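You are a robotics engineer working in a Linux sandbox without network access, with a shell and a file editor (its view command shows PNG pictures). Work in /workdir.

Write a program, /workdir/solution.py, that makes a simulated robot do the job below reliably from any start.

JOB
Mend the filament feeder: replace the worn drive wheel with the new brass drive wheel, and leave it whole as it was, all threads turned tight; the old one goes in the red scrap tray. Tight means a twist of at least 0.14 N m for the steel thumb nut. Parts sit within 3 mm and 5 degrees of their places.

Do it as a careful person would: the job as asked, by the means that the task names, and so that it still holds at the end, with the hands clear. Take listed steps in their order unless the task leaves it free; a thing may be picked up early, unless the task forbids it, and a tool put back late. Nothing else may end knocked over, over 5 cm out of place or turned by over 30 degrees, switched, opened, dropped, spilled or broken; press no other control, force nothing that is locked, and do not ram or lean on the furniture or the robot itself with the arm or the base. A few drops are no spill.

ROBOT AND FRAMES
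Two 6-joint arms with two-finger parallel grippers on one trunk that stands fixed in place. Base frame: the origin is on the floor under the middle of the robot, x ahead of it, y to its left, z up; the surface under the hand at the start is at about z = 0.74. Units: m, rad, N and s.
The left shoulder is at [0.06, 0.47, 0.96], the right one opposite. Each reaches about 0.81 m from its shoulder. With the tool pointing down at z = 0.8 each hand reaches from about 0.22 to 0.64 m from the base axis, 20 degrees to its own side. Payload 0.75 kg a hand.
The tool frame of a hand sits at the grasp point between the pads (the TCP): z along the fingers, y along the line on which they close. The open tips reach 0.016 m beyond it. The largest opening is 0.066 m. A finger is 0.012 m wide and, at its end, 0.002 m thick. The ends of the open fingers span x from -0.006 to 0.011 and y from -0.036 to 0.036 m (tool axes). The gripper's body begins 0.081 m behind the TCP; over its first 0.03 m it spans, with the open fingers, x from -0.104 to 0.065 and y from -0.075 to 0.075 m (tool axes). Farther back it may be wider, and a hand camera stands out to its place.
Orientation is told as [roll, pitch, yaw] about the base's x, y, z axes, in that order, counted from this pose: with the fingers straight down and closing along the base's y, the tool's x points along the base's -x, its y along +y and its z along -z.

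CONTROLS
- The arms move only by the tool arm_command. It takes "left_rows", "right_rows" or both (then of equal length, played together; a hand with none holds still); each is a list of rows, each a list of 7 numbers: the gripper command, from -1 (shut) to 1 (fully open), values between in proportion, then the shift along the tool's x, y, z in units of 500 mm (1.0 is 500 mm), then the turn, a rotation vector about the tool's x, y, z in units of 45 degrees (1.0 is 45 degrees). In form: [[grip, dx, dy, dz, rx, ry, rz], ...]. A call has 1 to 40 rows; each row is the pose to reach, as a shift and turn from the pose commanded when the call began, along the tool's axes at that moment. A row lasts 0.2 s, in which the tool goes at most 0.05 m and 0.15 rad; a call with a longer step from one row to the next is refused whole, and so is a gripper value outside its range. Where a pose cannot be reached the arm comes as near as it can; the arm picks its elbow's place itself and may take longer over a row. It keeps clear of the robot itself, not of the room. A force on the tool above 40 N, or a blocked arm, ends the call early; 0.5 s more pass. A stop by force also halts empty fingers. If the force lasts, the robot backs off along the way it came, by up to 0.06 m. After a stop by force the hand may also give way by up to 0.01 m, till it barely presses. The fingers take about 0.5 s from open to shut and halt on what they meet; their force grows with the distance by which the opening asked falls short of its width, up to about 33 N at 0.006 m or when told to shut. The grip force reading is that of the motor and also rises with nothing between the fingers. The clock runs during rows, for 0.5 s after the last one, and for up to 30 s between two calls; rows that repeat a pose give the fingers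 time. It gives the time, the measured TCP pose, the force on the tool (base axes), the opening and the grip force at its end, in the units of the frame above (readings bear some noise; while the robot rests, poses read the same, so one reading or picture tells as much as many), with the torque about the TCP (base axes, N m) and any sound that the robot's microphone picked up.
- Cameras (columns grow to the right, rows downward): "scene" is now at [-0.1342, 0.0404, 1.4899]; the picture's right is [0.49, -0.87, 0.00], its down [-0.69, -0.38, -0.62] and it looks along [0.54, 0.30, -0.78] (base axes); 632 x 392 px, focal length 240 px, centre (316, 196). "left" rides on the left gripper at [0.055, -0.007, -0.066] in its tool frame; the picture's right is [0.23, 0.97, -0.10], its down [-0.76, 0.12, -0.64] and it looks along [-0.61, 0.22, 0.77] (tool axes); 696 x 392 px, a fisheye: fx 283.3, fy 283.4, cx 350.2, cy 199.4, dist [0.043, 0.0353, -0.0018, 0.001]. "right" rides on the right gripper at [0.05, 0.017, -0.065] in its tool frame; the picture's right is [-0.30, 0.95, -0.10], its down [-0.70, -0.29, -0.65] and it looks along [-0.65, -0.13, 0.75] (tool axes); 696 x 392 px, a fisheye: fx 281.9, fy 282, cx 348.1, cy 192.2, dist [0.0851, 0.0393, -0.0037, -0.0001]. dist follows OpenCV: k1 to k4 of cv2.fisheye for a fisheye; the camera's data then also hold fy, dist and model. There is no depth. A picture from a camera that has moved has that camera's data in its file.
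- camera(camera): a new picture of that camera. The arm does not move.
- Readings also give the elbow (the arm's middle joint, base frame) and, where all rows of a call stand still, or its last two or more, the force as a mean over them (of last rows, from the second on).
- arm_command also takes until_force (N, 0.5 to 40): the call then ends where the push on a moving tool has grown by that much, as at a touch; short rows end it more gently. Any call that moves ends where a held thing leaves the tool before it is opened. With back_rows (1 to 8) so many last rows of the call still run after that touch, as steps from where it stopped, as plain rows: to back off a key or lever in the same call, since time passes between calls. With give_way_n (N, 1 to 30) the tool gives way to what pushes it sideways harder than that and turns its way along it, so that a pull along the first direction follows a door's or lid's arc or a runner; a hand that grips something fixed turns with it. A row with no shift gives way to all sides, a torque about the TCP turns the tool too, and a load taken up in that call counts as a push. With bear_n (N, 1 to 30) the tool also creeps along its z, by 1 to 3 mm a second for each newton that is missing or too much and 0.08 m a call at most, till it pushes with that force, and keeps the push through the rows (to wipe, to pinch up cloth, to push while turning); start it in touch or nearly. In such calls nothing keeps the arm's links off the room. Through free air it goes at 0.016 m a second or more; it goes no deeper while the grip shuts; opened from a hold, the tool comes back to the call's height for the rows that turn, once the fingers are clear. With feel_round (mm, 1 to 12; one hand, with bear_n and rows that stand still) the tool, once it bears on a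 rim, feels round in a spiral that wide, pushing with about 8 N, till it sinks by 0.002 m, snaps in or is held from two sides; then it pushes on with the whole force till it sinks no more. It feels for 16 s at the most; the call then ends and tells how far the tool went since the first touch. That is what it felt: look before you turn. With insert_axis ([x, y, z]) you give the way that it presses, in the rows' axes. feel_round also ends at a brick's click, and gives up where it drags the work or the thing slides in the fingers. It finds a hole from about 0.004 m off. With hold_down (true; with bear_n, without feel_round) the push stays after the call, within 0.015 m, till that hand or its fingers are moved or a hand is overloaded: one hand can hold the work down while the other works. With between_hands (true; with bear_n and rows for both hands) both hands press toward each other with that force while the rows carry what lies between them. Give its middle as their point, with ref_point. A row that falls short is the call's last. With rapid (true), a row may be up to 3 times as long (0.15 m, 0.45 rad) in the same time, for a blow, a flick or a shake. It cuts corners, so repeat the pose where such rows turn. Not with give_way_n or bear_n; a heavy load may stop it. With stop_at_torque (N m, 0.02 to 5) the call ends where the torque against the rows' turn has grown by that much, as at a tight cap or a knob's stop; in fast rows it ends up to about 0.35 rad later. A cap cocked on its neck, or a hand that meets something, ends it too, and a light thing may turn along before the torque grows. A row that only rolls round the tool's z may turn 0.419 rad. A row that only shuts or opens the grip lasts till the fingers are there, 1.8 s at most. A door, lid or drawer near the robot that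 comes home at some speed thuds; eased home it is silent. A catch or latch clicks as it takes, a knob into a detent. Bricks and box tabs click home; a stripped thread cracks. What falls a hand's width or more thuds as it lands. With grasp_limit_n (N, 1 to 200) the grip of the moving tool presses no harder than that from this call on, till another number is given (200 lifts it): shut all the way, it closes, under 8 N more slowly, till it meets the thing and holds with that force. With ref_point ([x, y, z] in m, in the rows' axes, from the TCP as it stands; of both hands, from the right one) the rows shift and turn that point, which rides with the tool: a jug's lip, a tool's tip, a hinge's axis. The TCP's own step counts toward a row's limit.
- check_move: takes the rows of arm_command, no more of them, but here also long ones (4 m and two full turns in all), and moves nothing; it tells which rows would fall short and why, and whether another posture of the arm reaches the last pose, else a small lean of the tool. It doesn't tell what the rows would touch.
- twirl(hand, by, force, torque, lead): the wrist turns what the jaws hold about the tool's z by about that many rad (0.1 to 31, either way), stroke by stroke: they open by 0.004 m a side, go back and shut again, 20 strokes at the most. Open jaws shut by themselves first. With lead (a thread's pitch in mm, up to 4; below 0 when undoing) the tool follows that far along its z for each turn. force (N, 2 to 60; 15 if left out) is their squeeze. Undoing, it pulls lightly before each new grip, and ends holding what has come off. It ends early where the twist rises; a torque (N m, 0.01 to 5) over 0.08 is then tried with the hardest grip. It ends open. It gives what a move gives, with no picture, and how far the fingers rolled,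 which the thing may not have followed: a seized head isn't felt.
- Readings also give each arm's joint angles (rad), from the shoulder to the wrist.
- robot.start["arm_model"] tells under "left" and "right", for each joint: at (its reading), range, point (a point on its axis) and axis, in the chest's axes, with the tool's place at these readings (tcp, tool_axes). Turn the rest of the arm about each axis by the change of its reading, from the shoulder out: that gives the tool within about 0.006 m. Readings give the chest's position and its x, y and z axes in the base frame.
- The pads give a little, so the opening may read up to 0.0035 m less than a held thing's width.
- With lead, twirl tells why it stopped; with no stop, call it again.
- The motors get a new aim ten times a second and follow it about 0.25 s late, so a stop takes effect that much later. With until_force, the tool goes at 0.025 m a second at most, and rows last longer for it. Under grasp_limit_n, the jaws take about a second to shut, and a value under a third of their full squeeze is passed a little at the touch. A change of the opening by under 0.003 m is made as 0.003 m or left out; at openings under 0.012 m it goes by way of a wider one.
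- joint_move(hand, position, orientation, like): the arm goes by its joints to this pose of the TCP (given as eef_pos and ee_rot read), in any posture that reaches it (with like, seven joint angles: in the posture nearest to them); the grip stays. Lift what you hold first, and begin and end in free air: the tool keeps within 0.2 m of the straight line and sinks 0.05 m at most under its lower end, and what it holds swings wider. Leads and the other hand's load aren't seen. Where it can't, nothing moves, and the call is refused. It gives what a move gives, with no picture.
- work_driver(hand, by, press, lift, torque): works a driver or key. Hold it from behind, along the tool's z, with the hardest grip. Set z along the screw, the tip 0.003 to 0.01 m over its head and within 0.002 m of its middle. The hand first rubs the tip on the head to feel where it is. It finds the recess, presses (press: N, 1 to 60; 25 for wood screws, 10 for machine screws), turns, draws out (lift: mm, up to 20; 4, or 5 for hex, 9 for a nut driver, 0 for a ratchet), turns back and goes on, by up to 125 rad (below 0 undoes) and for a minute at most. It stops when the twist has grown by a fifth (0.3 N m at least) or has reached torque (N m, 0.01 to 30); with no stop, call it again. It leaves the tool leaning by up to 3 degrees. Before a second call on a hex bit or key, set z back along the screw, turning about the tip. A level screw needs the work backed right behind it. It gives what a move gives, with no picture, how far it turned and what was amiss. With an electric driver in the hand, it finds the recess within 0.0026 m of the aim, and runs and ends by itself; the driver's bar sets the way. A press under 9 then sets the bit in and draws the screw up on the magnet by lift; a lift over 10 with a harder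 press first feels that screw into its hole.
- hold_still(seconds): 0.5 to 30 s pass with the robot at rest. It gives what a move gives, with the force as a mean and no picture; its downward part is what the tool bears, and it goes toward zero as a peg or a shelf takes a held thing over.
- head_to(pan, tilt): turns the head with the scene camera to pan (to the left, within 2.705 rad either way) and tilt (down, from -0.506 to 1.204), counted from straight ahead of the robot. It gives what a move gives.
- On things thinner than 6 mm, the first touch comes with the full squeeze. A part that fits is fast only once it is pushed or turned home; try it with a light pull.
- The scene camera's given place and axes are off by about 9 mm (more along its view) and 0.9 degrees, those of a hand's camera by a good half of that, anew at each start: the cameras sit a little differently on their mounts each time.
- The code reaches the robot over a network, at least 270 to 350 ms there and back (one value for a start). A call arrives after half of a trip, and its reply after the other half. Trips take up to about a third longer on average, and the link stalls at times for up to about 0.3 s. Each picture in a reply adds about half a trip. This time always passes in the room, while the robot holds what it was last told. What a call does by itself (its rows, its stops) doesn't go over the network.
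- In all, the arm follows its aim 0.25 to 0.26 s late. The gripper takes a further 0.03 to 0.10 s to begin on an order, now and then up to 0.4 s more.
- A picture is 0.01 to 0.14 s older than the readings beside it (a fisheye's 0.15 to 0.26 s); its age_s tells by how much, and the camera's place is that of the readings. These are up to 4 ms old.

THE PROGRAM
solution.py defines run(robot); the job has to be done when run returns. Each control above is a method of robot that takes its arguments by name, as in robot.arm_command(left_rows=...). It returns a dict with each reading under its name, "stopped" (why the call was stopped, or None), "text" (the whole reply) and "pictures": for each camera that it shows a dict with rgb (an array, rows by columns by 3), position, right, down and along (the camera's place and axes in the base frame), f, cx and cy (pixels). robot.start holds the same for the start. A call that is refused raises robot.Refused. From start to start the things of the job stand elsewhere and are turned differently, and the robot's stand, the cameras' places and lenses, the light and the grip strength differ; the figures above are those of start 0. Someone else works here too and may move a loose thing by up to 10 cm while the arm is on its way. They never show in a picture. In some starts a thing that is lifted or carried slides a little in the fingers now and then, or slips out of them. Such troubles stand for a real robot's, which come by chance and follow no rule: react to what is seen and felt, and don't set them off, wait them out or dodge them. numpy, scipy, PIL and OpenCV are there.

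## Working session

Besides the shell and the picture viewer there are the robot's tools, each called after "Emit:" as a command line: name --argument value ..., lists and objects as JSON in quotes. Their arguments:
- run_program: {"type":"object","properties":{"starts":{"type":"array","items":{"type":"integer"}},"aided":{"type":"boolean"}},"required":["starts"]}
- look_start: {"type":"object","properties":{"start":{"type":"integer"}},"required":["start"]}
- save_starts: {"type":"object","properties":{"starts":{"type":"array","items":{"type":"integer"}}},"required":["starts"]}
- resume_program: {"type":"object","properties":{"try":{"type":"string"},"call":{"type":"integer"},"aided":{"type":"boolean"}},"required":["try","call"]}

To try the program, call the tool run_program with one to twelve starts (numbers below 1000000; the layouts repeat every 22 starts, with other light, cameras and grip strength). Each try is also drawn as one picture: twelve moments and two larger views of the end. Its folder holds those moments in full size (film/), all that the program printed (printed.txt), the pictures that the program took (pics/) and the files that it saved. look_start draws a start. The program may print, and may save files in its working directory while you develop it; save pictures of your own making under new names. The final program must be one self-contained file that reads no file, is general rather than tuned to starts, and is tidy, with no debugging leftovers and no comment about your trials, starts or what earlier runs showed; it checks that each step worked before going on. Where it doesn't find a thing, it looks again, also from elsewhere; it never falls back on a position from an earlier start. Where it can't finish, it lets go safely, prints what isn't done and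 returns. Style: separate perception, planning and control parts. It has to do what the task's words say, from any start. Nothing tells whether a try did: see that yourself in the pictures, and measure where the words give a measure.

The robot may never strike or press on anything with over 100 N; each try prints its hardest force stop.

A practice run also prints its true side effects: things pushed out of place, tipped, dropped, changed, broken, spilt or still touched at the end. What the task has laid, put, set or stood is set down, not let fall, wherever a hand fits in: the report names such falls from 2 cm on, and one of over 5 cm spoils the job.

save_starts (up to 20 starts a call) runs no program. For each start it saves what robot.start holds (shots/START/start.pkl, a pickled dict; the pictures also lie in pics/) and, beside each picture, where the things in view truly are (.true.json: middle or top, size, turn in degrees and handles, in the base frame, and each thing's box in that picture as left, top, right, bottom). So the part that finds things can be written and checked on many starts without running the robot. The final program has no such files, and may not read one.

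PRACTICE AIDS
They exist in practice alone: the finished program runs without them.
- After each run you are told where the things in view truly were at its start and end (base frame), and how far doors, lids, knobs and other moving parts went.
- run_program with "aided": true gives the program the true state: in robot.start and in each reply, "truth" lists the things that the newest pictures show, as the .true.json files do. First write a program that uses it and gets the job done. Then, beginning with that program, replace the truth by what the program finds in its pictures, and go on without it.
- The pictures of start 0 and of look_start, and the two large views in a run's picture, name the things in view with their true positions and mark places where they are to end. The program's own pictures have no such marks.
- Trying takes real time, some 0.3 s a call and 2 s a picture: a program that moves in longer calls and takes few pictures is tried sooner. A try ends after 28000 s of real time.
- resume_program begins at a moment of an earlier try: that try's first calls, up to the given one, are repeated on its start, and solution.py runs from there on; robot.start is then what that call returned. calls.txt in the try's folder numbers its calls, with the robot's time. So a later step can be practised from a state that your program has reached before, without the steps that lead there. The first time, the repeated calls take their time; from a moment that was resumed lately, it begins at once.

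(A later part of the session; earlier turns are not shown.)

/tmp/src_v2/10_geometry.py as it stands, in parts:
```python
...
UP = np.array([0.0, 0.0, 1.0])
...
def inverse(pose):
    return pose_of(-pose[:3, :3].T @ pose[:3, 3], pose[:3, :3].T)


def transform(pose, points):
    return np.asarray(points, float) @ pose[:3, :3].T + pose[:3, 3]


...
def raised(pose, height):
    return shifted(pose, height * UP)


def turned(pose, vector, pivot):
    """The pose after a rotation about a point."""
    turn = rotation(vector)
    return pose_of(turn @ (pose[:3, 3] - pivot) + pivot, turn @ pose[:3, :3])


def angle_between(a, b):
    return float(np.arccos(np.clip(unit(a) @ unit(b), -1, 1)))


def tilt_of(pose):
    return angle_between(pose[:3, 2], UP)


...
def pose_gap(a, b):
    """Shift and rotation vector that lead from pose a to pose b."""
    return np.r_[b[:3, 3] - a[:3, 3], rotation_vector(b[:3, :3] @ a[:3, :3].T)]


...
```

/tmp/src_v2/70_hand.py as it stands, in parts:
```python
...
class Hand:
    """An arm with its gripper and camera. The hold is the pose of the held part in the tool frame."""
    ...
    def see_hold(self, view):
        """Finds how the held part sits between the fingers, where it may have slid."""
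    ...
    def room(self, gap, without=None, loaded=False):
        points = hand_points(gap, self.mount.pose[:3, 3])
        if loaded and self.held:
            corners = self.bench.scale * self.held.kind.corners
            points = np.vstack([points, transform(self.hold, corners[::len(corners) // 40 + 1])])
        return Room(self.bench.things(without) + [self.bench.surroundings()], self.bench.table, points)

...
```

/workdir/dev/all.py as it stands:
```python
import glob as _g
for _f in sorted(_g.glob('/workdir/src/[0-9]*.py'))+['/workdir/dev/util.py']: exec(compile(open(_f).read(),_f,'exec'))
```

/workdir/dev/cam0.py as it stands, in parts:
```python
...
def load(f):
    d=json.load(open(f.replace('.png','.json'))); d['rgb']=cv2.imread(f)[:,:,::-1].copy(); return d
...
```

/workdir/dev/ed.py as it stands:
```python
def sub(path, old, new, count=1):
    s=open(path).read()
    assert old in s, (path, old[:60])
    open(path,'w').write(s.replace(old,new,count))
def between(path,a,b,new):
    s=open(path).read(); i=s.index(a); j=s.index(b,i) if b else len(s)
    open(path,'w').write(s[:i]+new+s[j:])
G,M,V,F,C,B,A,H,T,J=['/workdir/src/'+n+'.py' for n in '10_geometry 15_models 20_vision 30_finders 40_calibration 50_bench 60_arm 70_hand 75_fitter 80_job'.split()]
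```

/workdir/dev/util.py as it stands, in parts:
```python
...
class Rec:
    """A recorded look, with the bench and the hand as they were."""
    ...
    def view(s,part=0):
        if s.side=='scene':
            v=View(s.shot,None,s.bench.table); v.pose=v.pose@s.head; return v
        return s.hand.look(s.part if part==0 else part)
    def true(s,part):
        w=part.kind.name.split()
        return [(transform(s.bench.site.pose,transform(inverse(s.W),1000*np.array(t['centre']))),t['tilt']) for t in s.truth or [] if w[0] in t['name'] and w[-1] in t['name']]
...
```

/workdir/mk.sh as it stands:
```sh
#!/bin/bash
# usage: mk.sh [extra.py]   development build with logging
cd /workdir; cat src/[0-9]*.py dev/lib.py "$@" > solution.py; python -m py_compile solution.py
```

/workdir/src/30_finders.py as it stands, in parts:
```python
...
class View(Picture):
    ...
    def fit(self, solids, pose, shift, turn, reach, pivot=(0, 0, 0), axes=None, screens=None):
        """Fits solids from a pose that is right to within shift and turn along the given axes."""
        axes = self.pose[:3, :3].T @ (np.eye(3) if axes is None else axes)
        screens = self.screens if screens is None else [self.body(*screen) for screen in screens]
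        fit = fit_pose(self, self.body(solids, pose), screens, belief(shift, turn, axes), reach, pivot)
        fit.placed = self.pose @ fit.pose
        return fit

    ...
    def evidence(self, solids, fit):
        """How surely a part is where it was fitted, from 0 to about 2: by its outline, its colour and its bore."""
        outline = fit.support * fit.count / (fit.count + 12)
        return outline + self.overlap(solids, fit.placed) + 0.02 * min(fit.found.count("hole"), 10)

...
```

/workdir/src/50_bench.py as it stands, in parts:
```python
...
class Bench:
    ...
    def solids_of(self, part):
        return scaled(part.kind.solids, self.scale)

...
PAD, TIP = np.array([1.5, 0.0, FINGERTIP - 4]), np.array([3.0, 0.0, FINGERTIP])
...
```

View /tmp/m.png

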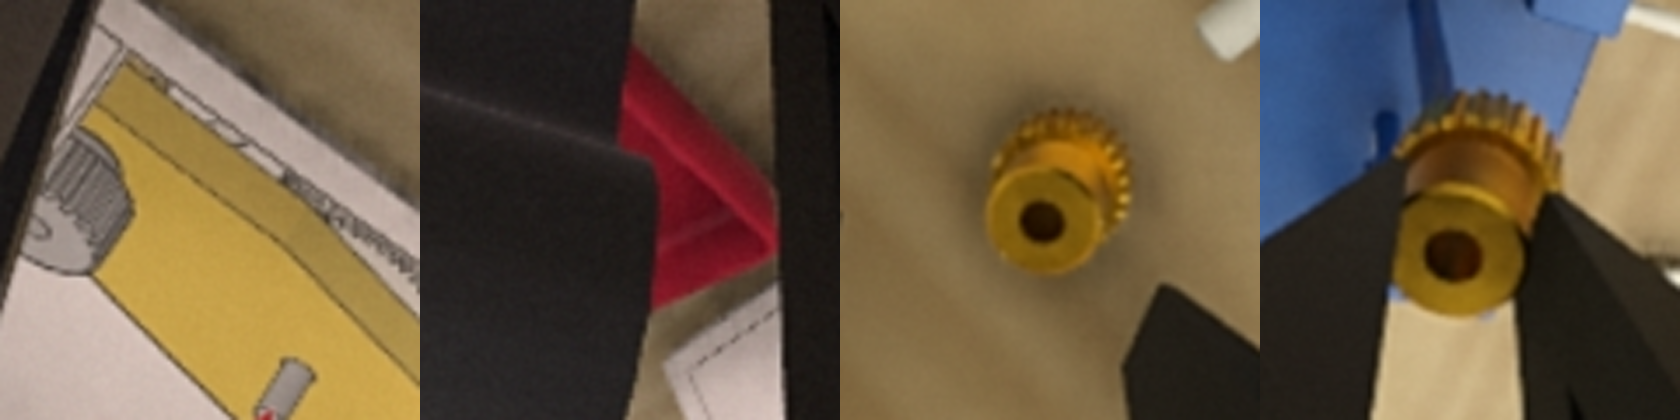

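```bash
cd /workdir && cat dev/thold.py; ls dev; sed -n '/^class View/,$p' src/20_vision.py; nproc
```

```text
exec(open('dev/all.py').read())
import glob,time
VERBOSE=False
for f in sorted(sum((glob.glob(a) for a in sys.argv[1:]),[])):
    d=pickle.load(open(f,'rb'))
    if d['side']=='scene' or d['held'] is None or d['without']!=d['held']: continue
    r=Rec(f)
    for p in r.bench.parts:
        if p.place in('table','tray'): p.place='loose'
    v=r.view(); S=r.bench.solids_of(r.part); tool=r.tool; pivot=transform(inverse(r.hold),PAD)
    tr=min(r.true(r.part),key=lambda t:np.linalg.norm(t[0]-tool[:3,3]),default=None) if r.truth and r.W is not None else None
    f0=v.fit(S,tool@r.hold,(1,.5,.5),(.01,.02,.01),6,pivot,tool[:3,:3])
    fs=[v.fit(S,tool@turned(r.hold,(0,a,0),PAD),(4,.7,4),(.02,.1,.02),25,pivot,tool[:3,:3]) for a in (-.4,-.2,0,.2,.4)]
    b=max(fs,key=lambda x:v.evidence(S,x)); e0,e1=v.evidence(S,f0),v.evidence(S,b)
    g=pose_gap(r.hold@pose_of(pivot),inverse(tool)@b.placed@pose_of(pivot))
    print('%+.2f'%(e1-e0),f[5:-3],r.part.kind.name[:5],'true t',tr and tr[1],'| e%.2f s%.2f t%.0f | e%.2f s%.2f t%.0f'%(e0,f0.support,np.degrees(tilt_of(f0.placed)),e1,b.support,np.degrees(tilt_of(b.placed))),g[[0,2]].round(1))
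all.py
ba1.py
ba2.py
balib.py
base.py
cam0.py
cover.py
crop.py
ctx.sh
e1.py
e10.py
e11.py
e12.py
e13.py
e14.py
e15.py
e16.py
e17.py
e18.py
e19.py
e2.py
e3.py
e4.py
e5.py
e6.py
e7.py
e8.py
e9.py
ed.py
err1.py
expo.py
expo2.py
fitfinger.py
fitparts.py
gave.py
glare.py
glareshow.py
gmap.py
grid.py
lib.py
lint.py
maskdiff.py
mktruth.py
mont.py
nutyaw.py
old_arm.py
ops.py
plot.py
pm.py
rng.sh
show.py
slips.py
stopaim.py
sum.sh
tab2.py
tf.sh
tfind.py
tfind2.py
thold.py
thover.py
thr.py
tr.py
truth.json
ttray.py
tw.sh
util.py
vfind.py
2
```

```bash
cd /workdir && cat src/20_vision.py; cat dev/all.py; ls runs/*/v*.pk | wc -l; ls -d runs/*/v000.pk | cut -d/ -f2 | cut -c1-3 | uniq -c
```

```text
# ======================================================================================
# Perception: fitting solid models to the edges of a picture.
# ======================================================================================

BURNT, PALE = 243.0, ("steel", "knurl", "white")


class Picture:
    """One picture with its lens."""

    def __init__(self, shot):
        self.rgb = cv2.GaussianBlur(np.asarray(shot["rgb"], np.float32), (0, 0), 0.6)
        self.focal = np.array([shot["f"], shot.get("fy", shot["f"])])
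        self.centre = np.array([shot["cx"], shot["cy"]])
        self.bend = np.array(shot["dist"], float) if shot.get("model") == "fisheye" else None
        axes = Rotation.from_matrix(np.array([shot["right"], shot["down"], shot["along"]]).T).as_matrix()
        self.told_pose = pose_of(1000 * np.array(shot["position"], float), axes)
        self.size = np.array(self.rgb.shape[1::-1])

    def _bent(self, angle):
        if self.bend is None:
            return np.tan(np.minimum(angle, 1.5))
        k, a2 = self.bend, np.minimum(angle, 1.5) ** 2
        return angle * (1 + a2 * (k[0] + a2 * (k[1] + a2 * (k[2] + a2 * k[3]))))

    def project(self, points):
        side = np.hypot(points[..., 0], points[..., 1]) + 1e-9
        scale = self._bent(np.arctan2(side, points[..., 2])) / side
        return points[..., :2] * scale[..., None] * self.focal + self.centre

    def rays(self, pixels):
        flat = (np.asarray(pixels, float) - self.centre) / self.focal
        radius = np.linalg.norm(flat, axis=-1, keepdims=True) + 1e-9
        table = np.linspace(0, 1.45, 600)
        angle = np.interp(radius, self._bent(table), table)
        return np.concatenate([flat / radius * np.sin(angle), np.cos(angle)], -1)

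    def shows(self, pixels, margin=4):
        inside = ((pixels >= margin) & (pixels <= self.size - 1 - margin)).all(-1)
        return inside & (self.rays(pixels)[..., 2] > 0.45)

    def colours(self, pixels):
        pixels = np.asarray(pixels, np.float32)
        grid = pixels.reshape(len(pixels), -1, 2)
        out = cv2.remap(self.rgb, grid, None, cv2.INTER_CUBIC, borderMode=cv2.BORDER_REPLICATE)
        return np.maximum(out, 0).reshape(pixels.shape[:-1] + (3,))


def tints(rgb):
    """Measures that are high on each of the materials that colour or darkness tells apart."""
    r, g, b = np.moveaxis(np.log(rgb + 12.0), -1, 0)
    warm, dark = (r + g) / 2 - b, -(r + g + b) / 3
    return {"hole": dark, "blue": b - r, "red": r - g, "yellow": warm, "brass": warm, "dark": dark,
            "finger": -np.maximum(np.maximum(r, g), b)}


class Body:
    """Solids with their pose in the camera's frame."""

    def __init__(self, solids, pose):
        self.solids, self.pose = solids, pose


def first_hits(bodies, rays):
    """Range and material of what each ray from the camera meets first."""
    ranges = np.full(len(rays), np.inf)
    materials = np.full(len(rays), "", dtype="U8")
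    for body in bodies:
        eye, local = inverse(body.pose)[:3, 3], rays @ body.pose[:3, :3]
        for solid in body.solids:
            reach = solid.ranges(eye, local)
            nearer = reach < ranges - 1e-3
            ranges[nearer], materials[nearer] = reach[nearer], solid.material
    return ranges, materials


class Outline:
    """Points on the visible outline of a body, and the edges that the picture has across it."""

    STEP = 0.5

    def __init__(self, picture, body, others=(), spacing=4.0):
        self.picture = picture
        eye = inverse(body.pose)[:3, 3]
        starts, ends, middles, materials = [], [], [], []
        for solid in body.solids:
            if solid.traced:
                edges = solid.silhouette(eye)
                starts.append(solid.corners[edges[:, 0]])
                ends.append(solid.corners[edges[:, 1]])
                middles.append(np.tile(solid.middle, (len(edges), 1)))
                materials += [solid.material] * len(edges)
        starts, ends, middles = np.vstack(starts), np.vstack(ends), np.vstack(middles)

        def pixels_of(points):
            return picture.project(transform(body.pose, points))

        lengths = np.minimum(np.linalg.norm(pixels_of(ends) - pixels_of(starts), axis=1), 600)
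        total = np.r_[0, np.cumsum(lengths)]
        marks = np.arange(spacing / 2, total[-1], spacing)
        edge = np.searchsorted(total, marks) - 1
        share = ((marks - total[edge]) / lengths[edge])[:, None]
        points = starts[edge] + share * (ends - starts)[edge]
        pixels = pixels_of(points)
        along = unit(pixels_of(points + 0.05 * unit(ends - starts)[edge]) - pixels)
        normals = np.c_[along[:, 1], -along[:, 0]]
        inward = pixels_of(points + 0.05 * unit(middles[edge] - points)) - pixels
        normals *= -np.sign((normals * inward).sum(1))[:, None]

        bodies = [body, *others]
        seen = transform(body.pose, points)
        depth = np.linalg.norm(seen, axis=1)
        own = np.array(materials, dtype="U8")[edge]
        hits = [first_hits(bodies, picture.rays(pixels + k * normals)) for k in (-2.0, 0.3, 3.0)]
        keep = picture.shows(pixels) & (seen[:, 2] > 0) & (hits[1][0] > depth - 1.0) & (hits[2][0] > depth - 4.0)
        keep &= (hits[0][1] == own) & (hits[1][1] != own) & (hits[2][1] == hits[1][1])
        self.points, self.pixels, self.normals = points[keep], pixels[keep], normals[keep]
        self.inner, self.outer = own[keep], hits[2][1][keep]

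    def __len__(self):
        return len(self.points)

    def search(self, reach):
        """Rates every place within reach (pixels) across the outline as the edge looked for."""
        side = int(round(2.0 / self.STEP))
        count = int(np.ceil(reach / self.STEP)) + side
        across = np.arange(-count, count + 1) * self.STEP
        along = np.c_[-self.normals[:, 1], self.normals[:, 0]]
        line = self.pixels[:, None] + across[:, None] * self.normals[:, None]
        rgb = np.mean([self.picture.colours(line + k * along[:, None]) for k in (-1.0, 0.0, 1.0)], 0)
        slope = np.linalg.norm(rgb[:, 2:] - rgb[:, :-2], axis=2)[:, side - 1:1 - side]
        before, after = tints(rgb[:, :-2 * side]), tints(rgb[:, 2 * side:])
        known, change = np.zeros(len(self), bool), np.zeros_like(slope)
        for name in before:
            for materials, sign in ((self.inner, 1), (self.outer, -1)):
                rows = (materials == name) & ~known
                change[rows] = sign * (before[name] - after[name])[rows]
                known |= rows
        level = rgb[:, side:-side].mean(2) + 30
        rating = np.clip((slope / level + 0.25 * np.abs(before["yellow"] - after["yellow"]) - 0.045) / 0.12, 0, 1)
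        rating *= np.where(known[:, None], np.clip((change - 0.08) / 0.25, 0, 1), 0.5)
        left, mid, right = slope[:, :-2], slope[:, 1:-1], slope[:, 2:]
        peak = (mid > left) & (mid >= right)
        fine = np.where(peak, (left - right) / (2 * np.minimum(left + right - 2 * mid, -1e-6)), 0)
        self.offsets = across[side + 1:-side - 1] + fine * self.STEP
        self.ratings = np.where(peak, rating[:, 1:-1], 0)

    def best_shift(self, reach):
        """The shift of the whole outline, within reach, that lays most of it on rated edges."""
        smooth = cv2.GaussianBlur(self.ratings.astype(np.float32), (13, 1), 2.5)
        steps = np.arange(-reach, reach + 0.1, 1.0)
        shifts = np.array([(x, y) for x in steps for y in steps if np.hypot(x, y) <= reach])
        columns = np.round(shifts @ self.normals.T / self.STEP).astype(int) + smooth.shape[1] // 2
        votes = smooth[np.arange(len(self)), np.clip(columns, 0, smooth.shape[1] - 1)].sum(1)
        return shifts[np.argmax(votes * (1 - 0.2 * (shifts ** 2).sum(1) / reach ** 2))]

    def matches(self, expected, spread):
        """For each point, the edge near where it is expected, and a weight for it."""
        weights = self.ratings * np.exp(-0.5 * ((self.offsets - expected[:, None]) / spread) ** 2)
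        rows, best = np.arange(len(self)), weights.argmax(1)
        return self.offsets[rows, best], weights[rows, best]


class Fit:
    """A pose fitted in the camera's frame, and its covariance. Placed is that pose in the base frame.

    Found are the materials of the outline's points that lie on edges, and the support is their share.
    A pale outline does not count where the picture is burnt out.
    """

    def __init__(self, pose, support=0.0, found=(), covariance=None):
        self.pose, self.support, self.found, self.count, self.placed = pose, support, list(found), len(found), None
        self.covariance = np.eye(6) * 1e4 if covariance is None else covariance


def belief(shift, turn, axes=None):
    """Information matrix for standard deviations of shift and turn along the given axes."""
    axes = np.eye(3) if axes is None else axes
    matrix = np.zeros((6, 6))
    matrix[:3, :3] = axes @ np.diag(np.broadcast_to(shift, 3) ** -2.0) @ axes.T
    matrix[3:, 3:] = axes @ np.diag(np.broadcast_to(turn, 3) ** -2.0) @ axes.T
    return matrix


def fit_pose(picture, body, others, prior, reach, pivot=(0, 0, 0), spacing=4.0):
    """Moves a body so that its outline lies on the picture's edges.

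    The body's pose is the first guess, right to within reach (pixels); prior is the information
    that the guess carries about the pivot (a point of the body) and the axes.
    """
    guess = body.pose
    body = Body(body.solids, guess)
    anchor = transform(guess, pivot)
    stages = [(reach, [4.0, 3.0, 2.5]), (6, [2.5, 2.0, 1.5]), (4, [1.5, 1.0, 0.8, 0.8])]
    for stage, (span, spreads) in enumerate(stages):
        outline = Outline(picture, body, others, spacing)
        if len(outline) < 8:
            return Fit(guess)
        outline.search(span + (6 if stage == 0 else 0))
        expected = np.zeros(len(outline))
        if stage == 0 and reach > 3:
            expected = outline.normals @ outline.best_shift(reach)
        for spread in spreads:
            for _ in range(2):
                found, weights = outline.matches(expected, spread)
                seen, centre = transform(body.pose, outline.points), transform(body.pose, pivot)
                pixels = picture.project(seen)
                slope = np.stack([((picture.project(seen + 0.01 * e) - pixels) * outline.normals).sum(1) / 0.01
                                  for e in np.eye(3)], 1)
                rows = np.hstack([slope, np.cross(seen - centre, slope)])
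                error = found - ((pixels - outline.pixels) * outline.normals).sum(1)
                weights = weights * spacing / (4.0 * max(spread, 1.0) ** 2)
                drift = np.r_[centre - anchor, rotation_vector(body.pose[:3, :3] @ guess[:3, :3].T)]
                information = rows.T @ (rows * weights[:, None]) + prior
                step = np.linalg.solve(information, rows.T @ (weights * error) - prior @ drift)
                body.pose = shifted(turned(body.pose, step[3:], centre), step[:3])
                expected = found - error + rows @ step
    found, weights = outline.matches(expected, 1.5)
    hit = (np.abs(found - expected) < 1.2) & (weights > 0.1)
    blank = np.isin(outline.inner, PALE) & (picture.colours(outline.pixels).mean(1) > BURNT)
    return Fit(body.pose, hit.sum() / max((hit | ~blank).sum(), 1), outline.inner[hit], np.linalg.inv(information))
import glob as _g
for _f in sorted(_g.glob('/workdir/src/[0-9]*.py'))+['/workdir/dev/util.py']: exec(compile(open(_f).read(),_f,'exec'))
8434
      1 020
     12 021
      2 025
      8 030
      6 031
      6 032
      8 033
     12 035
     10 042
     12 043
```

```bash
cd /workdir && cat > dev/thold2.py <<'E'
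exec(open('dev/all.py').read())
import glob,time
VERBOSE=False
for f in sorted(sum((glob.glob(a) for a in sys.argv[1:]),[])):
    d=pickle.load(open(f,'rb'))
    if d['side']=='scene' or d['held'] is None or d['without']!=d['held']: continue
    r=Rec(f)
    for p in r.bench.parts:
        if p.place in('table','tray'): p.place='loose'
    v=r.view(); S=r.bench.solids_of(r.part); tool=r.tool; pivot=transform(inverse(r.hold),PAD)
    tr=min(r.true(r.part),key=lambda t:np.linalg.norm(t[0]-tool[:3,3]),default=None) if r.truth and r.W is not None else None
    f0=v.fit(S,tool@r.hold,(1,.5,.5),(.01,.02,.01),6,pivot,tool[:3,:3])
    fs=[v.fit(S,tool@turned(r.hold,(0,a,0),PAD),(4,.7,4),(.02,.1,.02),25,pivot,tool[:3,:3]) for a in (-.4,-.2,0,.2,.4)]
    fa=[v.fit(S,tool@turned(r.hold,(a,0,0),PAD),(4,.7,4),(.1,.1,.02),25,pivot,tool[:3,:3]) for a in (-.2,.2)]
    fb=[v.fit(S,raised(tool@r.hold,-7),(4,.7,4),(.02,.1,.02),25,pivot,tool[:3,:3])]
    mid=r.bench.scale*r.part.kind.height/2*UP
    def say(fits,bonus=0):
        b=max(fits,key=lambda x:v.evidence(S,x))
        return '%.2f t%2.0f d%4.1f'%(v.evidence(S,b)+bonus,np.degrees(tilt_of(b.placed)),np.linalg.norm(transform(b.placed,mid)-tr[0]) if tr else -1), v.evidence(S,b)+bonus
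    o=[say([f0],.19),say(fs),say(fa),say(fb)]
    print(np.argmax([x[1] for x in o]),f[5:-3],r.part.kind.name[:5].replace(' ','_'),'true',tr and tr[1],'|',' | '.join(x[0] for x in o),flush=True)
E
(OMP_NUM_THREADS=1 timeout 560 python dev/thold2.py 'runs/04[23]_*/v*.pk' 'runs/030_*/v*.pk' > /tmp/h1.txt 2>&1 &  OMP_NUM_THREADS=1 timeout 560 python dev/thold2.py 'runs/03[1235]_*/v*.pk' > /tmp/h2.txt 2>&1; wait); wc -l /tmp/h?.txt; cat /tmp/h1.txt /tmp/h2.txt | grep -v "^0" | sort
```

```text
   442 /tmp/h1.txt
   615 /tmp/h2.txt
  1057 total
1 030_start4/v034 brass true 0 | 1.36 t 0 d 5.6 | 1.88 t 1 d 0.3 | 1.87 t 2 d 1.7 | 1.86 t 2 d 1.5
1 030_start5/v028 brass true 1 | 1.83 t 1 d 1.1 | 1.86 t 2 d 1.6 | 1.79 t 2 d 2.0 | 1.79 t 1 d 1.8
1 030_start5/v047 thumb true 7 | 1.42 t 2 d 1.1 | 1.57 t 5 d 2.0 | 1.53 t 6 d 1.9 | 1.49 t 5 d 2.0
1 030_start6/v053 thumb true 11 | 1.47 t 1 d 1.0 | 1.66 t12 d 1.5 | 1.62 t 9 d 1.7 | 1.63 t11 d 1.3
1 031_start4/v039 white true 2 | 1.81 t 2 d 3.2 | 1.91 t 3 d 0.8 | 1.90 t 3 d 0.8 | 1.88 t 3 d 0.8
1 032_start7/v150 worn_ true 90 | 1.72 t98 d 1.7 | 1.95 t89 d 2.0 | 1.91 t91 d 2.4 | 1.91 t91 d 2.7
1 033_start1/v043 thumb true 100 | 0.86 t100 d 2.1 | 1.01 t86 d 1.7 | 0.80 t97 d 3.7 | 0.75 t101 d 4.0
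1 033_start1/v101 thumb true 100 | 0.89 t100 d 1.7 | 1.03 t82 d 3.2 | 0.90 t93 d 2.8 | 0.52 t104 d 4.6
1 033_start1/v105 thumb true 9 | 1.83 t10 d 1.0 | 1.88 t11 d 3.0 | 1.87 t13 d 2.9 | 1.87 t12 d 3.1
1 033_start1/v861 brass true 88 | 1.65 t96 d 1.9 | 1.97 t88 d 1.2 | 1.95 t88 d 1.5 | 1.17 t96 d 1.3
1 033_start11/v035 thumb true 164 | 1.34 t 1 d 5.9 | 1.34 t17 d 1.1 | 1.24 t 5 d 3.6 | 1.24 t10 d 0.8
1 033_start11/v038 thumb true 99 | 1.20 t99 d 2.2 | 1.42 t121 d 1.6 | 1.11 t98 d 1.9 | 1.03 t100 d 2.7
1 033_start11/v042 thumb true 98 | 1.43 t100 d 2.9 | 1.50 t106 d 2.9 | 1.34 t97 d 3.2 | 1.14 t98 d 4.0
1 033_start11/v047 thumb true 9 | 1.33 t 9 d 2.5 | 1.40 t 6 d 3.7 | 1.30 t12 d 2.5 | 1.21 t12 d 3.3
1 033_start11/v333 worn_ true 10 | 1.68 t17 d 2.0 | 1.98 t10 d 1.8 | 1.97 t10 d 1.6 | 1.97 t10 d 1.6
1 033_start14/v119 thumb true 101 | 1.11 t101 d 2.4 | 1.26 t88 d 3.8 | 1.00 t100 d 2.7 | 0.97 t102 d 3.5
1 033_start3/v047 thumb true 44 | 1.18 t47 d 1.2 | 1.31 t38 d 5.1 | 1.28 t45 d 3.7 | 1.15 t47 d 6.4
1 033_start9/v074 red_h true 151 | 1.00 t 1 d 8.4 | 1.30 t25 d 3.8 | 1.19 t15 d 5.3 | 1.06 t 3 d 6.7
1 033_start9/v088 thumb true 157 | 1.06 t 0 d 3.1 | 1.15 t16 d 4.3 | 1.05 t12 d 2.8 | 0.79 t 2 d11.9
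1 042_start2003/v058 brass true 78 | 1.40 t99 d 3.1 | 1.98 t78 d 0.6 | 1.97 t78 d 0.6 | 1.95 t78 d 0.5
1 042_start2028/v058 red_h true 0 | 1.01 t 0 d 6.3 | 1.69 t19 d 1.0 | 1.63 t 8 d 0.8 | 1.63 t 1 d 0.9
2 031_start7/v051 thumb true 0 | 1.63 t 0 d 4.2 | 1.69 t 2 d 1.8 | 1.69 t 2 d 1.8 | 1.65 t 2 d 1.9
2 032_start0/v023 white true 0 | 1.65 t 3 d 2.1 | 1.82 t 1 d 0.3 | 1.83 t 0 d 0.3 | 1.80 t 1 d 0.3
2 032_start13/v112 brass true 19 | 1.67 t19 d 1.9 | 1.59 t21 d 3.8 | 1.70 t23 d 3.3 | 1.68 t21 d 3.4
2 032_start7/v084 red_h true 11 | 1.51 t 9 d 2.2 | 1.60 t21 d 3.8 | 1.67 t13 d 3.3 | 1.62 t12 d 3.8
2 032_start7/v160 brass true 90 | 1.79 t98 d 2.0 | 1.96 t90 d 2.3 | 1.98 t91 d 2.5 | 1.89 t91 d 2.4
2 033_start1/v292 worn_ true None | 1.95 t15 d-1.0 | 1.94 t11 d-1.0 | 1.96 t12 d-1.0 | 1.93 t11 d-1.0
2 033_start1/v302 worn_ true None | 0.90 t99 d-1.0 | 0.92 t79 d-1.0 | 0.94 t97 d-1.0 | 0.77 t98 d-1.0
2 033_start12/v296 brass true None | 1.78 t16 d-1.0 | 1.92 t10 d-1.0 | 1.93 t10 d-1.0 | 1.86 t11 d-1.0
2 042_start2003/v039 brass true 13 | 1.48 t 0 d 3.0 | 1.39 t 8 d 4.6 | 1.87 t12 d 0.6 | 1.35 t 4 d 4.2
2 042_start2003/v040 brass true 12 | 1.54 t 1 d 2.5 | 1.60 t 9 d 5.3 | 1.92 t12 d 0.5 | 1.60 t 6 d 4.7
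2 042_start2003/v041 brass true 14 | 1.67 t 0 d 5.3 | 1.53 t 1 d 5.6 | 1.85 t11 d 6.8 | 1.49 t 2 d 7.9
2 042_start2003/v042 brass true 13 | 1.71 t 0 d 5.1 | 1.67 t 3 d 6.8 | 1.86 t10 d 6.5 | 1.60 t 3 d 9.1
2 042_start2003/v043 brass true 12 | 1.66 t 1 d 5.0 | 1.64 t 3 d 6.3 | 1.82 t 9 d 6.5 | 1.58 t 2 d 8.0
2 042_start2003/v044 brass true 12 | 1.64 t 1 d 4.7 | 1.70 t 3 d 5.9 | 1.71 t11 d 6.0 | 1.63 t 3 d 7.4
2 043_start3301/v040 brass true 4 | 1.78 t 1 d 2.7 | 1.85 t 4 d 0.9 | 1.88 t 6 d 0.7 | 1.74 t 3 d 0.6
2 043_start3304/v042 white true 2 | 1.73 t 1 d 1.8 | 1.84 t 3 d 0.8 | 1.84 t 3 d 0.8 | 1.60 t 6 d 1.9
2 043_start3304/v054 thumb true 0 | 1.59 t 0 d 1.6 | 1.64 t 1 d 0.9 | 1.64 t 3 d 1.7 | 1.54 t 2 d 1.0
3 032_start4/v193 brass true 9 | 1.87 t14 d 5.6 | 1.98 t 8 d 4.2 | 1.98 t 8 d 4.1 | 2.00 t 8 d 4.1
3 033_start1/v088 thumb true 91 | 1.33 t90 d 0.3 | 1.23 t90 d 1.5 | 1.27 t85 d 1.3 | 1.33 t89 d 2.1
3 033_start5/v397 brass true None | 1.77 t179 d-1.0 | 1.99 t175 d-1.0 | 1.98 t174 d-1.0 | 2.02 t176 d-1.0
3 035_start441/v040 brass true 4 | 1.77 t 1 d 1.0 | 1.76 t 3 d 3.0 | 1.87 t 5 d 4.4 | 1.90 t 4 d 6.1
```

```bash
cd /workdir && python - <<'E'
exec(open('dev/ed.py').read())
between(H,"    def see_hold(self, view):","    def room(self",'''    def see_hold(self, view):
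        """Finds how the held part sits between the fingers, where it may have slid, swung or tipped sideways."""
        solids, pivot, tool = self.bench.solids_of(self.held), transform(inverse(self.hold), PAD), self.arm.pose
        supposed, axes = tool @ self.hold, tool[:3, :3]
        fits = [view.fit(solids, supposed, (1.0, 0.5, 0.5), (0.01, 0.02, 0.01), 6, pivot, axes)]
        for tip, swing in ((0, -0.4), (0, -0.2), (0, 0), (0, 0.2), (0, 0.4), (-0.2, 0), (0.2, 0)):
            guess = tool @ turned(self.hold, (tip, swing, 0), PAD)
            fits.append(view.fit(solids, guess, (4, 0.7, 4), (0.1 if tip else 0.02, 0.1, 0.02), 25, pivot, axes))
        scores = [view.evidence(solids, fit) + 0.19 * (fit is fits[0])
                  - 0.25 * angle_between(fit.placed[:3, 2], supposed[:3, 2]) for fit in fits]
        log('  hold', (pose_gap(self.hold, inverse(tool) @ fits[np.argmax(scores)].placed) * [1, 1, 1, 1e3, 1e3, 1e3]).round(1), np.array(scores), 'SLID' * bool(np.argmax(scores)))  #dev
        if max(scores) > 1.3:
            self.hold = inverse(tool) @ fits[np.argmax(scores)].placed

''')
E
cat > dev/thold3.py <<'E'
exec(open('dev/all.py').read())
VERBOSE=False
import types
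log=lambda *a:None
for f in sys.argv[1:]:
    f='runs/'+f+'.pk'
    r=Rec(f)
    for p in r.bench.parts:
        if p.place in('table','tray'): p.place='loose'
    h=types.SimpleNamespace(bench=r.bench,held=r.part,hold=r.hold,arm=types.SimpleNamespace(pose=r.tool))
    Hand.see_hold(h,r.view()); P=r.tool@h.hold
    tr=min(r.true(r.part),key=lambda t:np.linalg.norm(t[0]-r.tool[:3,3]),default=None) if r.truth and r.W is not None else None
    print(f[5:-3],r.part.kind.name[:5],'true',tr and tr[1],'t%.0f d%.1f'%(np.degrees(tilt_of(P)),np.linalg.norm(transform(P,r.bench.scale*r.part.kind.height/2*UP)-tr[0]) if tr else -1))
E
python dev/thold3.py $(cat /tmp/h1.txt /tmp/h2.txt | grep -v "^0" | cut -d' ' -f2 | grep -v "^03[23]")
```

```text
030_start4/v034 brass true 0 t1 d0.3
030_start5/v028 brass true 1 t2 d1.6
030_start5/v047 thumb true 7 t5 d2.0
030_start6/v053 thumb true 11 t12 d1.5
042_start2003/v039 brass true 13 t12 d0.6
042_start2003/v040 brass true 12 t12 d0.5
042_start2003/v041 brass true 14 t11 d6.8
042_start2003/v042 brass true 13 t10 d6.5
042_start2003/v043 brass true 12 t9 d6.5
042_start2003/v044 brass true 12 t3 d5.9
042_start2003/v058 brass true 78 t78 d0.6
042_start2028/v058 red h true 0 t1 d0.8
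043_start3301/v040 brass true 4 t6 d0.7
043_start3304/v042 white true 2 t3 d0.8
043_start3304/v054 thumb true 0 t1 d0.9
031_start4/v039 white true 2 t3 d0.8
031_start7/v051 thumb true 0 t2 d1.8
035_start441/v040 brass true 4 t5 d4.4
```

```bash
cd /workdir && ./mk.sh && echo ok
```

```text
ok
```

Emit:
run_program --starts '[2003,2028,3312,3313,3314,3315,3316,3317,3318,3319,3320,3321]' --aided true

```text
start 2003: the program ran to its end; ended at 1401 s after 619 calls; force stops 0; side effects: none; picture: runs/044_start2003/film.png
truly, at the start (base frame, m): feeder cover middle [0.502, 0.141, 0.828], turned -88.0 degrees; steel thumb nut middle [0.501, 0.187, 0.839], turned -10.0 degrees; steel thumb nut middle [0.504, 0.095, 0.84], turned -89.0 degrees; red hand wheel middle [0.502, 0.141, 0.84], turned -88.0 degrees; scrap top [0.573, -0.032, 0.739], turned 72.0 degrees; red scrap tray middle [0.573, -0.032, 0.747], turned 72.0 degrees
truly, at the end (base frame, m): feeder cover middle [0.503, 0.14, 0.828], turned -88.0 degrees; steel thumb nut middle [0.501, 0.187, 0.839], turned 130.0 degrees; steel thumb nut middle [0.504, 0.094, 0.839], turned -137.0 degrees; red hand wheel middle [0.502, 0.141, 0.84], turned -88.0 degrees; scrap top [0.573, -0.032, 0.739], turned 72.0 degrees
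The feeder is whole again with the brass drive wheel, and the worn one is in the scrap tray.

start 2028: the program ran to its end; ended at 1183 s after 580 calls; force stops 0; side effects: none; picture: runs/044_start2028/film.png
truly, at the start (base frame, m): brass drive wheel middle [0.349, 0.005, 0.744], turned -87.0 degrees; feeder cover middle [0.489, 0.171, 0.829], turned -86.0 degrees; steel thumb nut middle [0.486, 0.218, 0.84], turned -86.0 degrees; steel thumb nut middle [0.492, 0.123, 0.84], turned 60.0 degrees; red hand wheel middle [0.489, 0.171, 0.841], turned -86.0 degrees; scrap top [0.49, -0.039, 0.737], turned -101.0 degrees; red scrap tray middle [0.49, -0.039, 0.746], turned -101.0 degrees; leaflet middle [0.674, 0.253, 0.862], turned -82.0 degrees
truly, at the end (base frame, m): feeder cover middle [0.488, 0.17, 0.829], turned -87.0 degrees; steel thumb nut middle [0.486, 0.218, 0.84], turned -118.0 degrees; steel thumb nut middle [0.492, 0.123, 0.84], turned -67.0 degrees; red hand wheel middle [0.489, 0.171, 0.841], turned -87.0 degrees; worn drive wheel middle [0.493, -0.035, 0.748], turned -73.0 degrees; scrap top [0.49, -0.039, 0.737], turned -101.0 degrees; leaflet middle [0.674, 0.253, 0.862], turned -82.0 degrees; red scrap tray middle [0.49, -0.039, 0.746], turned -101.0 degrees
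The feeder is whole again with the brass drive wheel, and the worn one is in the scrap tray.

start 3312: the program ran to its end; ended at 1454 s after 679 calls; force stops 0; side effects: none; picture: runs/044_start3312/film.png
truly, at the start (base frame, m): brass drive wheel middle [0.363, -0.044, 0.747], turned 66.0 degrees; feeder cover middle [0.497, 0.141, 0.831], turned -84.0 degrees; steel thumb nut middle [0.492, 0.187, 0.842], turned -168.0 degrees; steel thumb nut middle [0.501, 0.094, 0.842], turned -84.0 degrees; red hand wheel middle [0.497, 0.141, 0.843], turned -84.0 degrees; scrap top [0.533, -0.039, 0.741], turned 23.0 degrees; red scrap tray middle [0.533, -0.039, 0.749], turned 23.0 degrees; leaflet middle [0.711, 0.21, 0.859], turned -90.0 degrees
truly, at the end (base frame, m): feeder cover middle [0.497, 0.141, 0.831], turned -84.0 degrees; steel thumb nut middle [0.492, 0.187, 0.842], turned -60.0 degrees; steel thumb nut middle [0.501, 0.094, 0.842], turned -97.0 degrees; red hand wheel middle [0.497, 0.141, 0.843], turned -83.0 degrees; scrap top [0.533, -0.039, 0.741], turned 23.0 degrees
The feeder is whole again with the brass drive wheel, and the worn one is in the scrap tray.

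start 3313: the program ran to its end; ended at 1250 s after 626 calls; force stops 0; side effects: none; picture: runs/044_start3313/film.png
truly, at the start (base frame, m): brass drive wheel middle [0.46, -0.108, 0.744], turned 159.0 degrees; feeder cover middle [0.531, 0.185, 0.825], turned -88.0 degrees; steel thumb nut middle [0.529, 0.23, 0.836], turned 24.0 degrees; steel thumb nut middle [0.532, 0.141, 0.836], turned -52.0 degrees; red hand wheel middle [0.531, 0.185, 0.836], turned -88.0 degrees; worn drive wheel middle [0.531, 0.185, 0.795], turned -88.0 degrees; scrap top [0.591, -0.066, 0.738], turned 142.0 degrees; red scrap tray middle [0.591, -0.066, 0.747], turned 142.0 degrees
truly, at the end (base frame, m): feeder cover middle [0.531, 0.185, 0.825], turned -88.0 degrees; steel thumb nut middle [0.529, 0.23, 0.835], turned 160.0 degrees; steel thumb nut middle [0.532, 0.141, 0.835], turned 3.0 degrees; red hand wheel middle [0.531, 0.185, 0.836], turned -88.0 degrees; scrap top [0.591, -0.066, 0.738], turned 142.0 degrees; leaflet middle [0.708, 0.279, 0.867], turned -97.0 degrees
The feeder is whole again with the brass drive wheel, and the worn one is in the scrap tray.

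start 3314: the program ran to its end; ended at 1368 s after 642 calls; force stops 0; side effects: none; picture: runs/044_start3314/film.png
truly, at the start (base frame, m): brass drive wheel middle [0.394, -0.047, 0.744], turned 131.0 degrees; white gear middle [0.502, 0.095, 0.813], turned -91.0 degrees; feeder cover middle [0.502, 0.095, 0.825], turned -91.0 degrees; steel thumb nut middle [0.502, 0.14, 0.837], turned -52.0 degrees; steel thumb nut middle [0.501, 0.049, 0.837], turned 1.0 degrees; red hand wheel middle [0.502, 0.095, 0.837], turned -91.0 degrees; worn drive wheel middle [0.502, 0.095, 0.795], turned -91.0 degrees; scrap top [0.498, -0.124, 0.737], turned -100.0 degrees; red scrap tray middle [0.498, -0.124, 0.746], turned -100.0 degrees
truly, at the end (base frame, m): brass drive wheel middle [0.502, 0.094, 0.795], turned 129.0 degrees; white gear middle [0.502, 0.094, 0.813], turned -91.0 degrees; feeder cover middle [0.502, 0.095, 0.825], turned -91.0 degrees; steel thumb nut middle [0.502, 0.14, 0.836], turned -83.0 degrees; steel thumb nut middle [0.501, 0.049, 0.836], turned -150.0 degrees; red hand wheel middle [0.502, 0.095, 0.837], turned -91.0 degrees; worn drive wheel middle [0.5, -0.123, 0.748], turned -114.0 degrees; scrap top [0.498, -0.124, 0.737], turned -100.0 degrees; red scrap tray middle [0.498, -0.124, 0.746], turned -100.0 degrees
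The feeder is whole again with the brass drive wheel, and the worn one is in the scrap tray.

start 3315: the program ran to its end; ended at 1871 s after 841 calls; force stops 0; side effects: none; picture: runs/044_start3315/film.png
truly, at the start (base frame, m): brass drive wheel middle [0.352, -0.026, 0.758], turned 145.0 degrees; feeder cover middle [0.504, 0.128, 0.843], turned -95.0 degrees; steel thumb nut middle [0.507, 0.175, 0.854], turned -121.0 degrees; steel thumb nut middle [0.5, 0.081, 0.853], turned -95.0 degrees; red hand wheel middle [0.504, 0.128, 0.854], turned -95.0 degrees; worn drive wheel middle [0.504, 0.128, 0.811], turned -95.0 degrees; scrap top [0.503, -0.087, 0.751], turned 48.0 degrees; red scrap tray middle [0.503, -0.087, 0.759], turned 48.0 degrees
truly, at the end (base frame, m): feeder cover middle [0.504, 0.128, 0.843], turned 85.0 degrees; steel thumb nut middle [0.507, 0.175, 0.853], turned -58.0 degrees; steel thumb nut middle [0.5, 0.081, 0.853], turned -90.0 degrees; red hand wheel middle [0.504, 0.128, 0.854], turned -80.0 degrees; worn drive wheel middle [0.505, -0.083, 0.762], turned -66.0 degrees; scrap top [0.503, -0.087, 0.751], turned 48.0 degrees; red scrap tray middle [0.503, -0.087, 0.759], turned 48.0 degrees
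The feeder is whole again with the brass drive wheel, and the worn one is in the scrap tray.

start 3316: the program ran to its end; ended at 1609 s after 725 calls; force stops 0; side effects: none; picture: runs/044_start3316/film.png
truly, at the start (base frame, m): brass drive wheel middle [0.542, -0.093, 0.741], turned -88.0 degrees; white gear middle [0.554, 0.179, 0.812], turned -87.0 degrees; feeder cover middle [0.554, 0.179, 0.825], turned -87.0 degrees; steel thumb nut middle [0.551, 0.226, 0.837], turned -94.0 degrees; steel thumb nut middle [0.556, 0.133, 0.836], turned -87.0 degrees; red hand wheel middle [0.554, 0.179, 0.837], turned -87.0 degrees; worn drive wheel middle [0.554, 0.179, 0.794], turned -87.0 degrees; scrap top [0.461, -0.021, 0.734], turned -3.0 degrees; red scrap tray middle [0.461, -0.021, 0.743], turned -3.0 degrees
truly, at the end (base frame, m): brass drive wheel middle [0.554, 0.18, 0.794], turned -86.0 degrees; white gear middle [0.554, 0.179, 0.812], turned -87.0 degrees; feeder cover middle [0.554, 0.18, 0.825], turned -88.0 degrees; steel thumb nut middle [0.551, 0.226, 0.836], turned -105.0 degrees; steel thumb nut middle [0.556, 0.133, 0.836], turned -132.0 degrees; red hand wheel middle [0.554, 0.179, 0.837], turned -87.0 degrees; worn drive wheel middle [0.464, -0.02, 0.745], turned -74.0 degrees; scrap top [0.461, -0.021, 0.734], turned -3.0 degrees
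The feeder is whole again with the brass drive wheel, and the worn one is in the scrap tray.

start 3317: the program ran to its end; ended at 1752 s after 851 calls; force stops 0; side effects: none; picture: runs/044_start3317/film.png
truly, at the start (base frame, m): brass drive wheel middle [0.387, 0.054, 0.742], turned -7.0 degrees; feeder cover middle [0.525, 0.139, 0.822], turned -91.0 degrees; steel thumb nut middle [0.526, 0.184, 0.832], turned -91.0 degrees; red hand wheel middle [0.525, 0.139, 0.833], turned -91.0 degrees; worn drive wheel middle [0.525, 0.139, 0.792], turned -91.0 degrees; scrap top [0.466, -0.153, 0.736], turned 78.0 degrees; red scrap tray middle [0.466, -0.153, 0.745], turned 78.0 degrees; leaflet middle [0.724, 0.064, 0.873], turned -90.0 degrees
truly, at the end (base frame, m): feeder cover middle [0.525, 0.139, 0.822], turned -91.0 degrees; steel thumb nut middle [0.526, 0.184, 0.832], turned -132.0 degrees; steel thumb nut middle [0.524, 0.095, 0.832], turned -102.0 degrees; red hand wheel middle [0.525, 0.139, 0.833], turned -91.0 degrees; worn drive wheel middle [0.467, -0.152, 0.746], turned -131.0 degrees; scrap top [0.467, -0.152, 0.736], turned 78.0 degrees; red scrap tray middle [0.467, -0.152, 0.745], turned 78.0 degrees
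The feeder is whole again with the brass drive wheel, and the worn one is in the scrap tray.

start 3318: the program ran to its end; ended at 1442 s after 689 calls; force stops 0; side effects: none; picture: runs/044_start3318/film.png
truly, at the start (base frame, m): brass drive wheel middle [0.447, -0.236, 0.757], turned 35.0 degrees; feeder cover middle [0.542, 0.141, 0.837], turned -94.0 degrees; steel thumb nut middle [0.545, 0.186, 0.847], turned 170.0 degrees; steel thumb nut middle [0.539, 0.097, 0.847], turned 57.0 degrees; red hand wheel middle [0.542, 0.141, 0.848], turned -94.0 degrees; worn drive wheel middle [0.542, 0.141, 0.807], turned -94.0 degrees; scrap top [0.46, -0.046, 0.751], turned -1.0 degrees; red scrap tray middle [0.46, -0.046, 0.759], turned -1.0 degrees
truly, at the end (base frame, m): brass drive wheel middle [0.542, 0.141, 0.807], turned 48.0 degrees; feeder cover middle [0.542, 0.141, 0.837], turned -94.0 degrees; steel thumb nut middle [0.545, 0.186, 0.847], turned 55.0 degrees; steel thumb nut middle [0.539, 0.097, 0.847], turned -80.0 degrees; red hand wheel middle [0.542, 0.141, 0.848], turned -93.0 degrees; worn drive wheel middle [0.462, -0.048, 0.761], turned -61.0 degrees; scrap top [0.46, -0.046, 0.751], turned -1.0 degrees; red scrap tray middle [0.46, -0.046, 0.759], turned -1.0 degrees
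The feeder is whole again with the brass drive wheel, and the worn one is in the scrap tray.

start 3319: the program ran to its end; ended at 1063 s after 517 calls; force stops 0; side effects: none; picture: runs/044_start3319/film.png
truly, at the start (base frame, m): brass drive wheel middle [0.517, -0.158, 0.745], turned 3.0 degrees; feeder cover middle [0.488, 0.195, 0.826], turned -87.0 degrees; steel thumb nut middle [0.485, 0.24, 0.836], turned -87.0 degrees; steel thumb nut middle [0.49, 0.15, 0.836], turned -87.0 degrees; red hand wheel middle [0.488, 0.195, 0.838], turned -87.0 degrees; scrap top [0.435, 0.043, 0.739], turned -172.0 degrees; red scrap tray middle [0.435, 0.043, 0.747], turned -172.0 degrees
truly, at the end (base frame, m): feeder cover middle [0.488, 0.195, 0.826], turned -87.0 degrees; steel thumb nut middle [0.485, 0.24, 0.836], turned 30.0 degrees; steel thumb nut middle [0.49, 0.15, 0.836], turned 37.0 degrees; red hand wheel middle [0.488, 0.195, 0.838], turned -86.0 degrees; worn drive wheel middle [0.437, 0.041, 0.749], turned -83.0 degrees; scrap top [0.435, 0.043, 0.739], turned -172.0 degrees
The feeder is whole again with the brass drive wheel, and the worn one is in the scrap tray.

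start 3320: the program ran to its end; ended at 1482 s after 712 calls; force stops 0; side effects: none; picture: runs/044_start3320/film.png
truly, at the start (base frame, m): brass drive wheel middle [0.395, 0.028, 0.751], turned 2.0 degrees; white gear middle [0.511, 0.121, 0.821], turned -85.0 degrees; feeder cover middle [0.511, 0.121, 0.833], turned -85.0 degrees; steel thumb nut middle [0.507, 0.167, 0.844], turned -85.0 degrees; steel thumb nut middle [0.515, 0.076, 0.844], turned -85.0 degrees; red hand wheel middle [0.511, 0.121, 0.845], turned -85.0 degrees; worn drive wheel middle [0.511, 0.121, 0.803], turned -85.0 degrees; scrap top [0.502, -0.033, 0.744], turned 178.0 degrees; red scrap tray middle [0.502, -0.033, 0.753], turned 178.0 degrees
truly, at the end (base frame, m): brass drive wheel middle [0.511, 0.121, 0.803], turned -22.0 degrees; white gear middle [0.511, 0.121, 0.821], turned -100.0 degrees; feeder cover middle [0.511, 0.121, 0.833], turned -85.0 degrees; steel thumb nut middle [0.507, 0.167, 0.844], turned 3.0 degrees; steel thumb nut middle [0.515, 0.076, 0.844], turned -66.0 degrees; red hand wheel middle [0.511, 0.121, 0.845], turned -85.0 degrees; worn drive wheel middle [0.503, -0.032, 0.755], turned -45.0 degrees; scrap top [0.502, -0.033, 0.744], turned 178.0 degrees
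The feeder is whole again with the brass drive wheel, and the worn one is in the scrap tray.

start 3321: the program ran to its end; ended at 1560 s after 707 calls; force stops 0; side effects: none; picture: runs/044_start3321/film.png
truly, at the start (base frame, m): brass drive wheel middle [0.541, -0.06, 0.753], turned 54.0 degrees; feeder cover middle [0.501, 0.101, 0.833], turned -84.0 degrees; steel thumb nut middle [0.496, 0.146, 0.845], turned 107.0 degrees; steel thumb nut middle [0.505, 0.056, 0.845], turned 73.0 degrees; red hand wheel middle [0.501, 0.101, 0.845], turned -84.0 degrees; scrap top [0.38, -0.117, 0.747], turned 80.0 degrees; red scrap tray middle [0.38, -0.117, 0.755], turned 80.0 degrees
truly, at the end (base frame, m): brass drive wheel middle [0.501, 0.101, 0.803], turned 45.0 degrees; feeder cover middle [0.501, 0.101, 0.833], turned -85.0 degrees; steel thumb nut middle [0.496, 0.146, 0.844], turned -107.0 degrees; steel thumb nut middle [0.505, 0.056, 0.844], turned -156.0 degrees; red hand wheel middle [0.501, 0.101, 0.845], turned -84.0 degrees; worn drive wheel middle [0.381, -0.117, 0.757], turned -100.0 degrees; scrap top [0.38, -0.117, 0.747], turned 80.0 degrees; red scrap tray middle [0.38, -0.117, 0.755], turned 80.0 degrees
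The feeder is whole again with the brass drive wheel, and the worn one is in the scrap tray.
```

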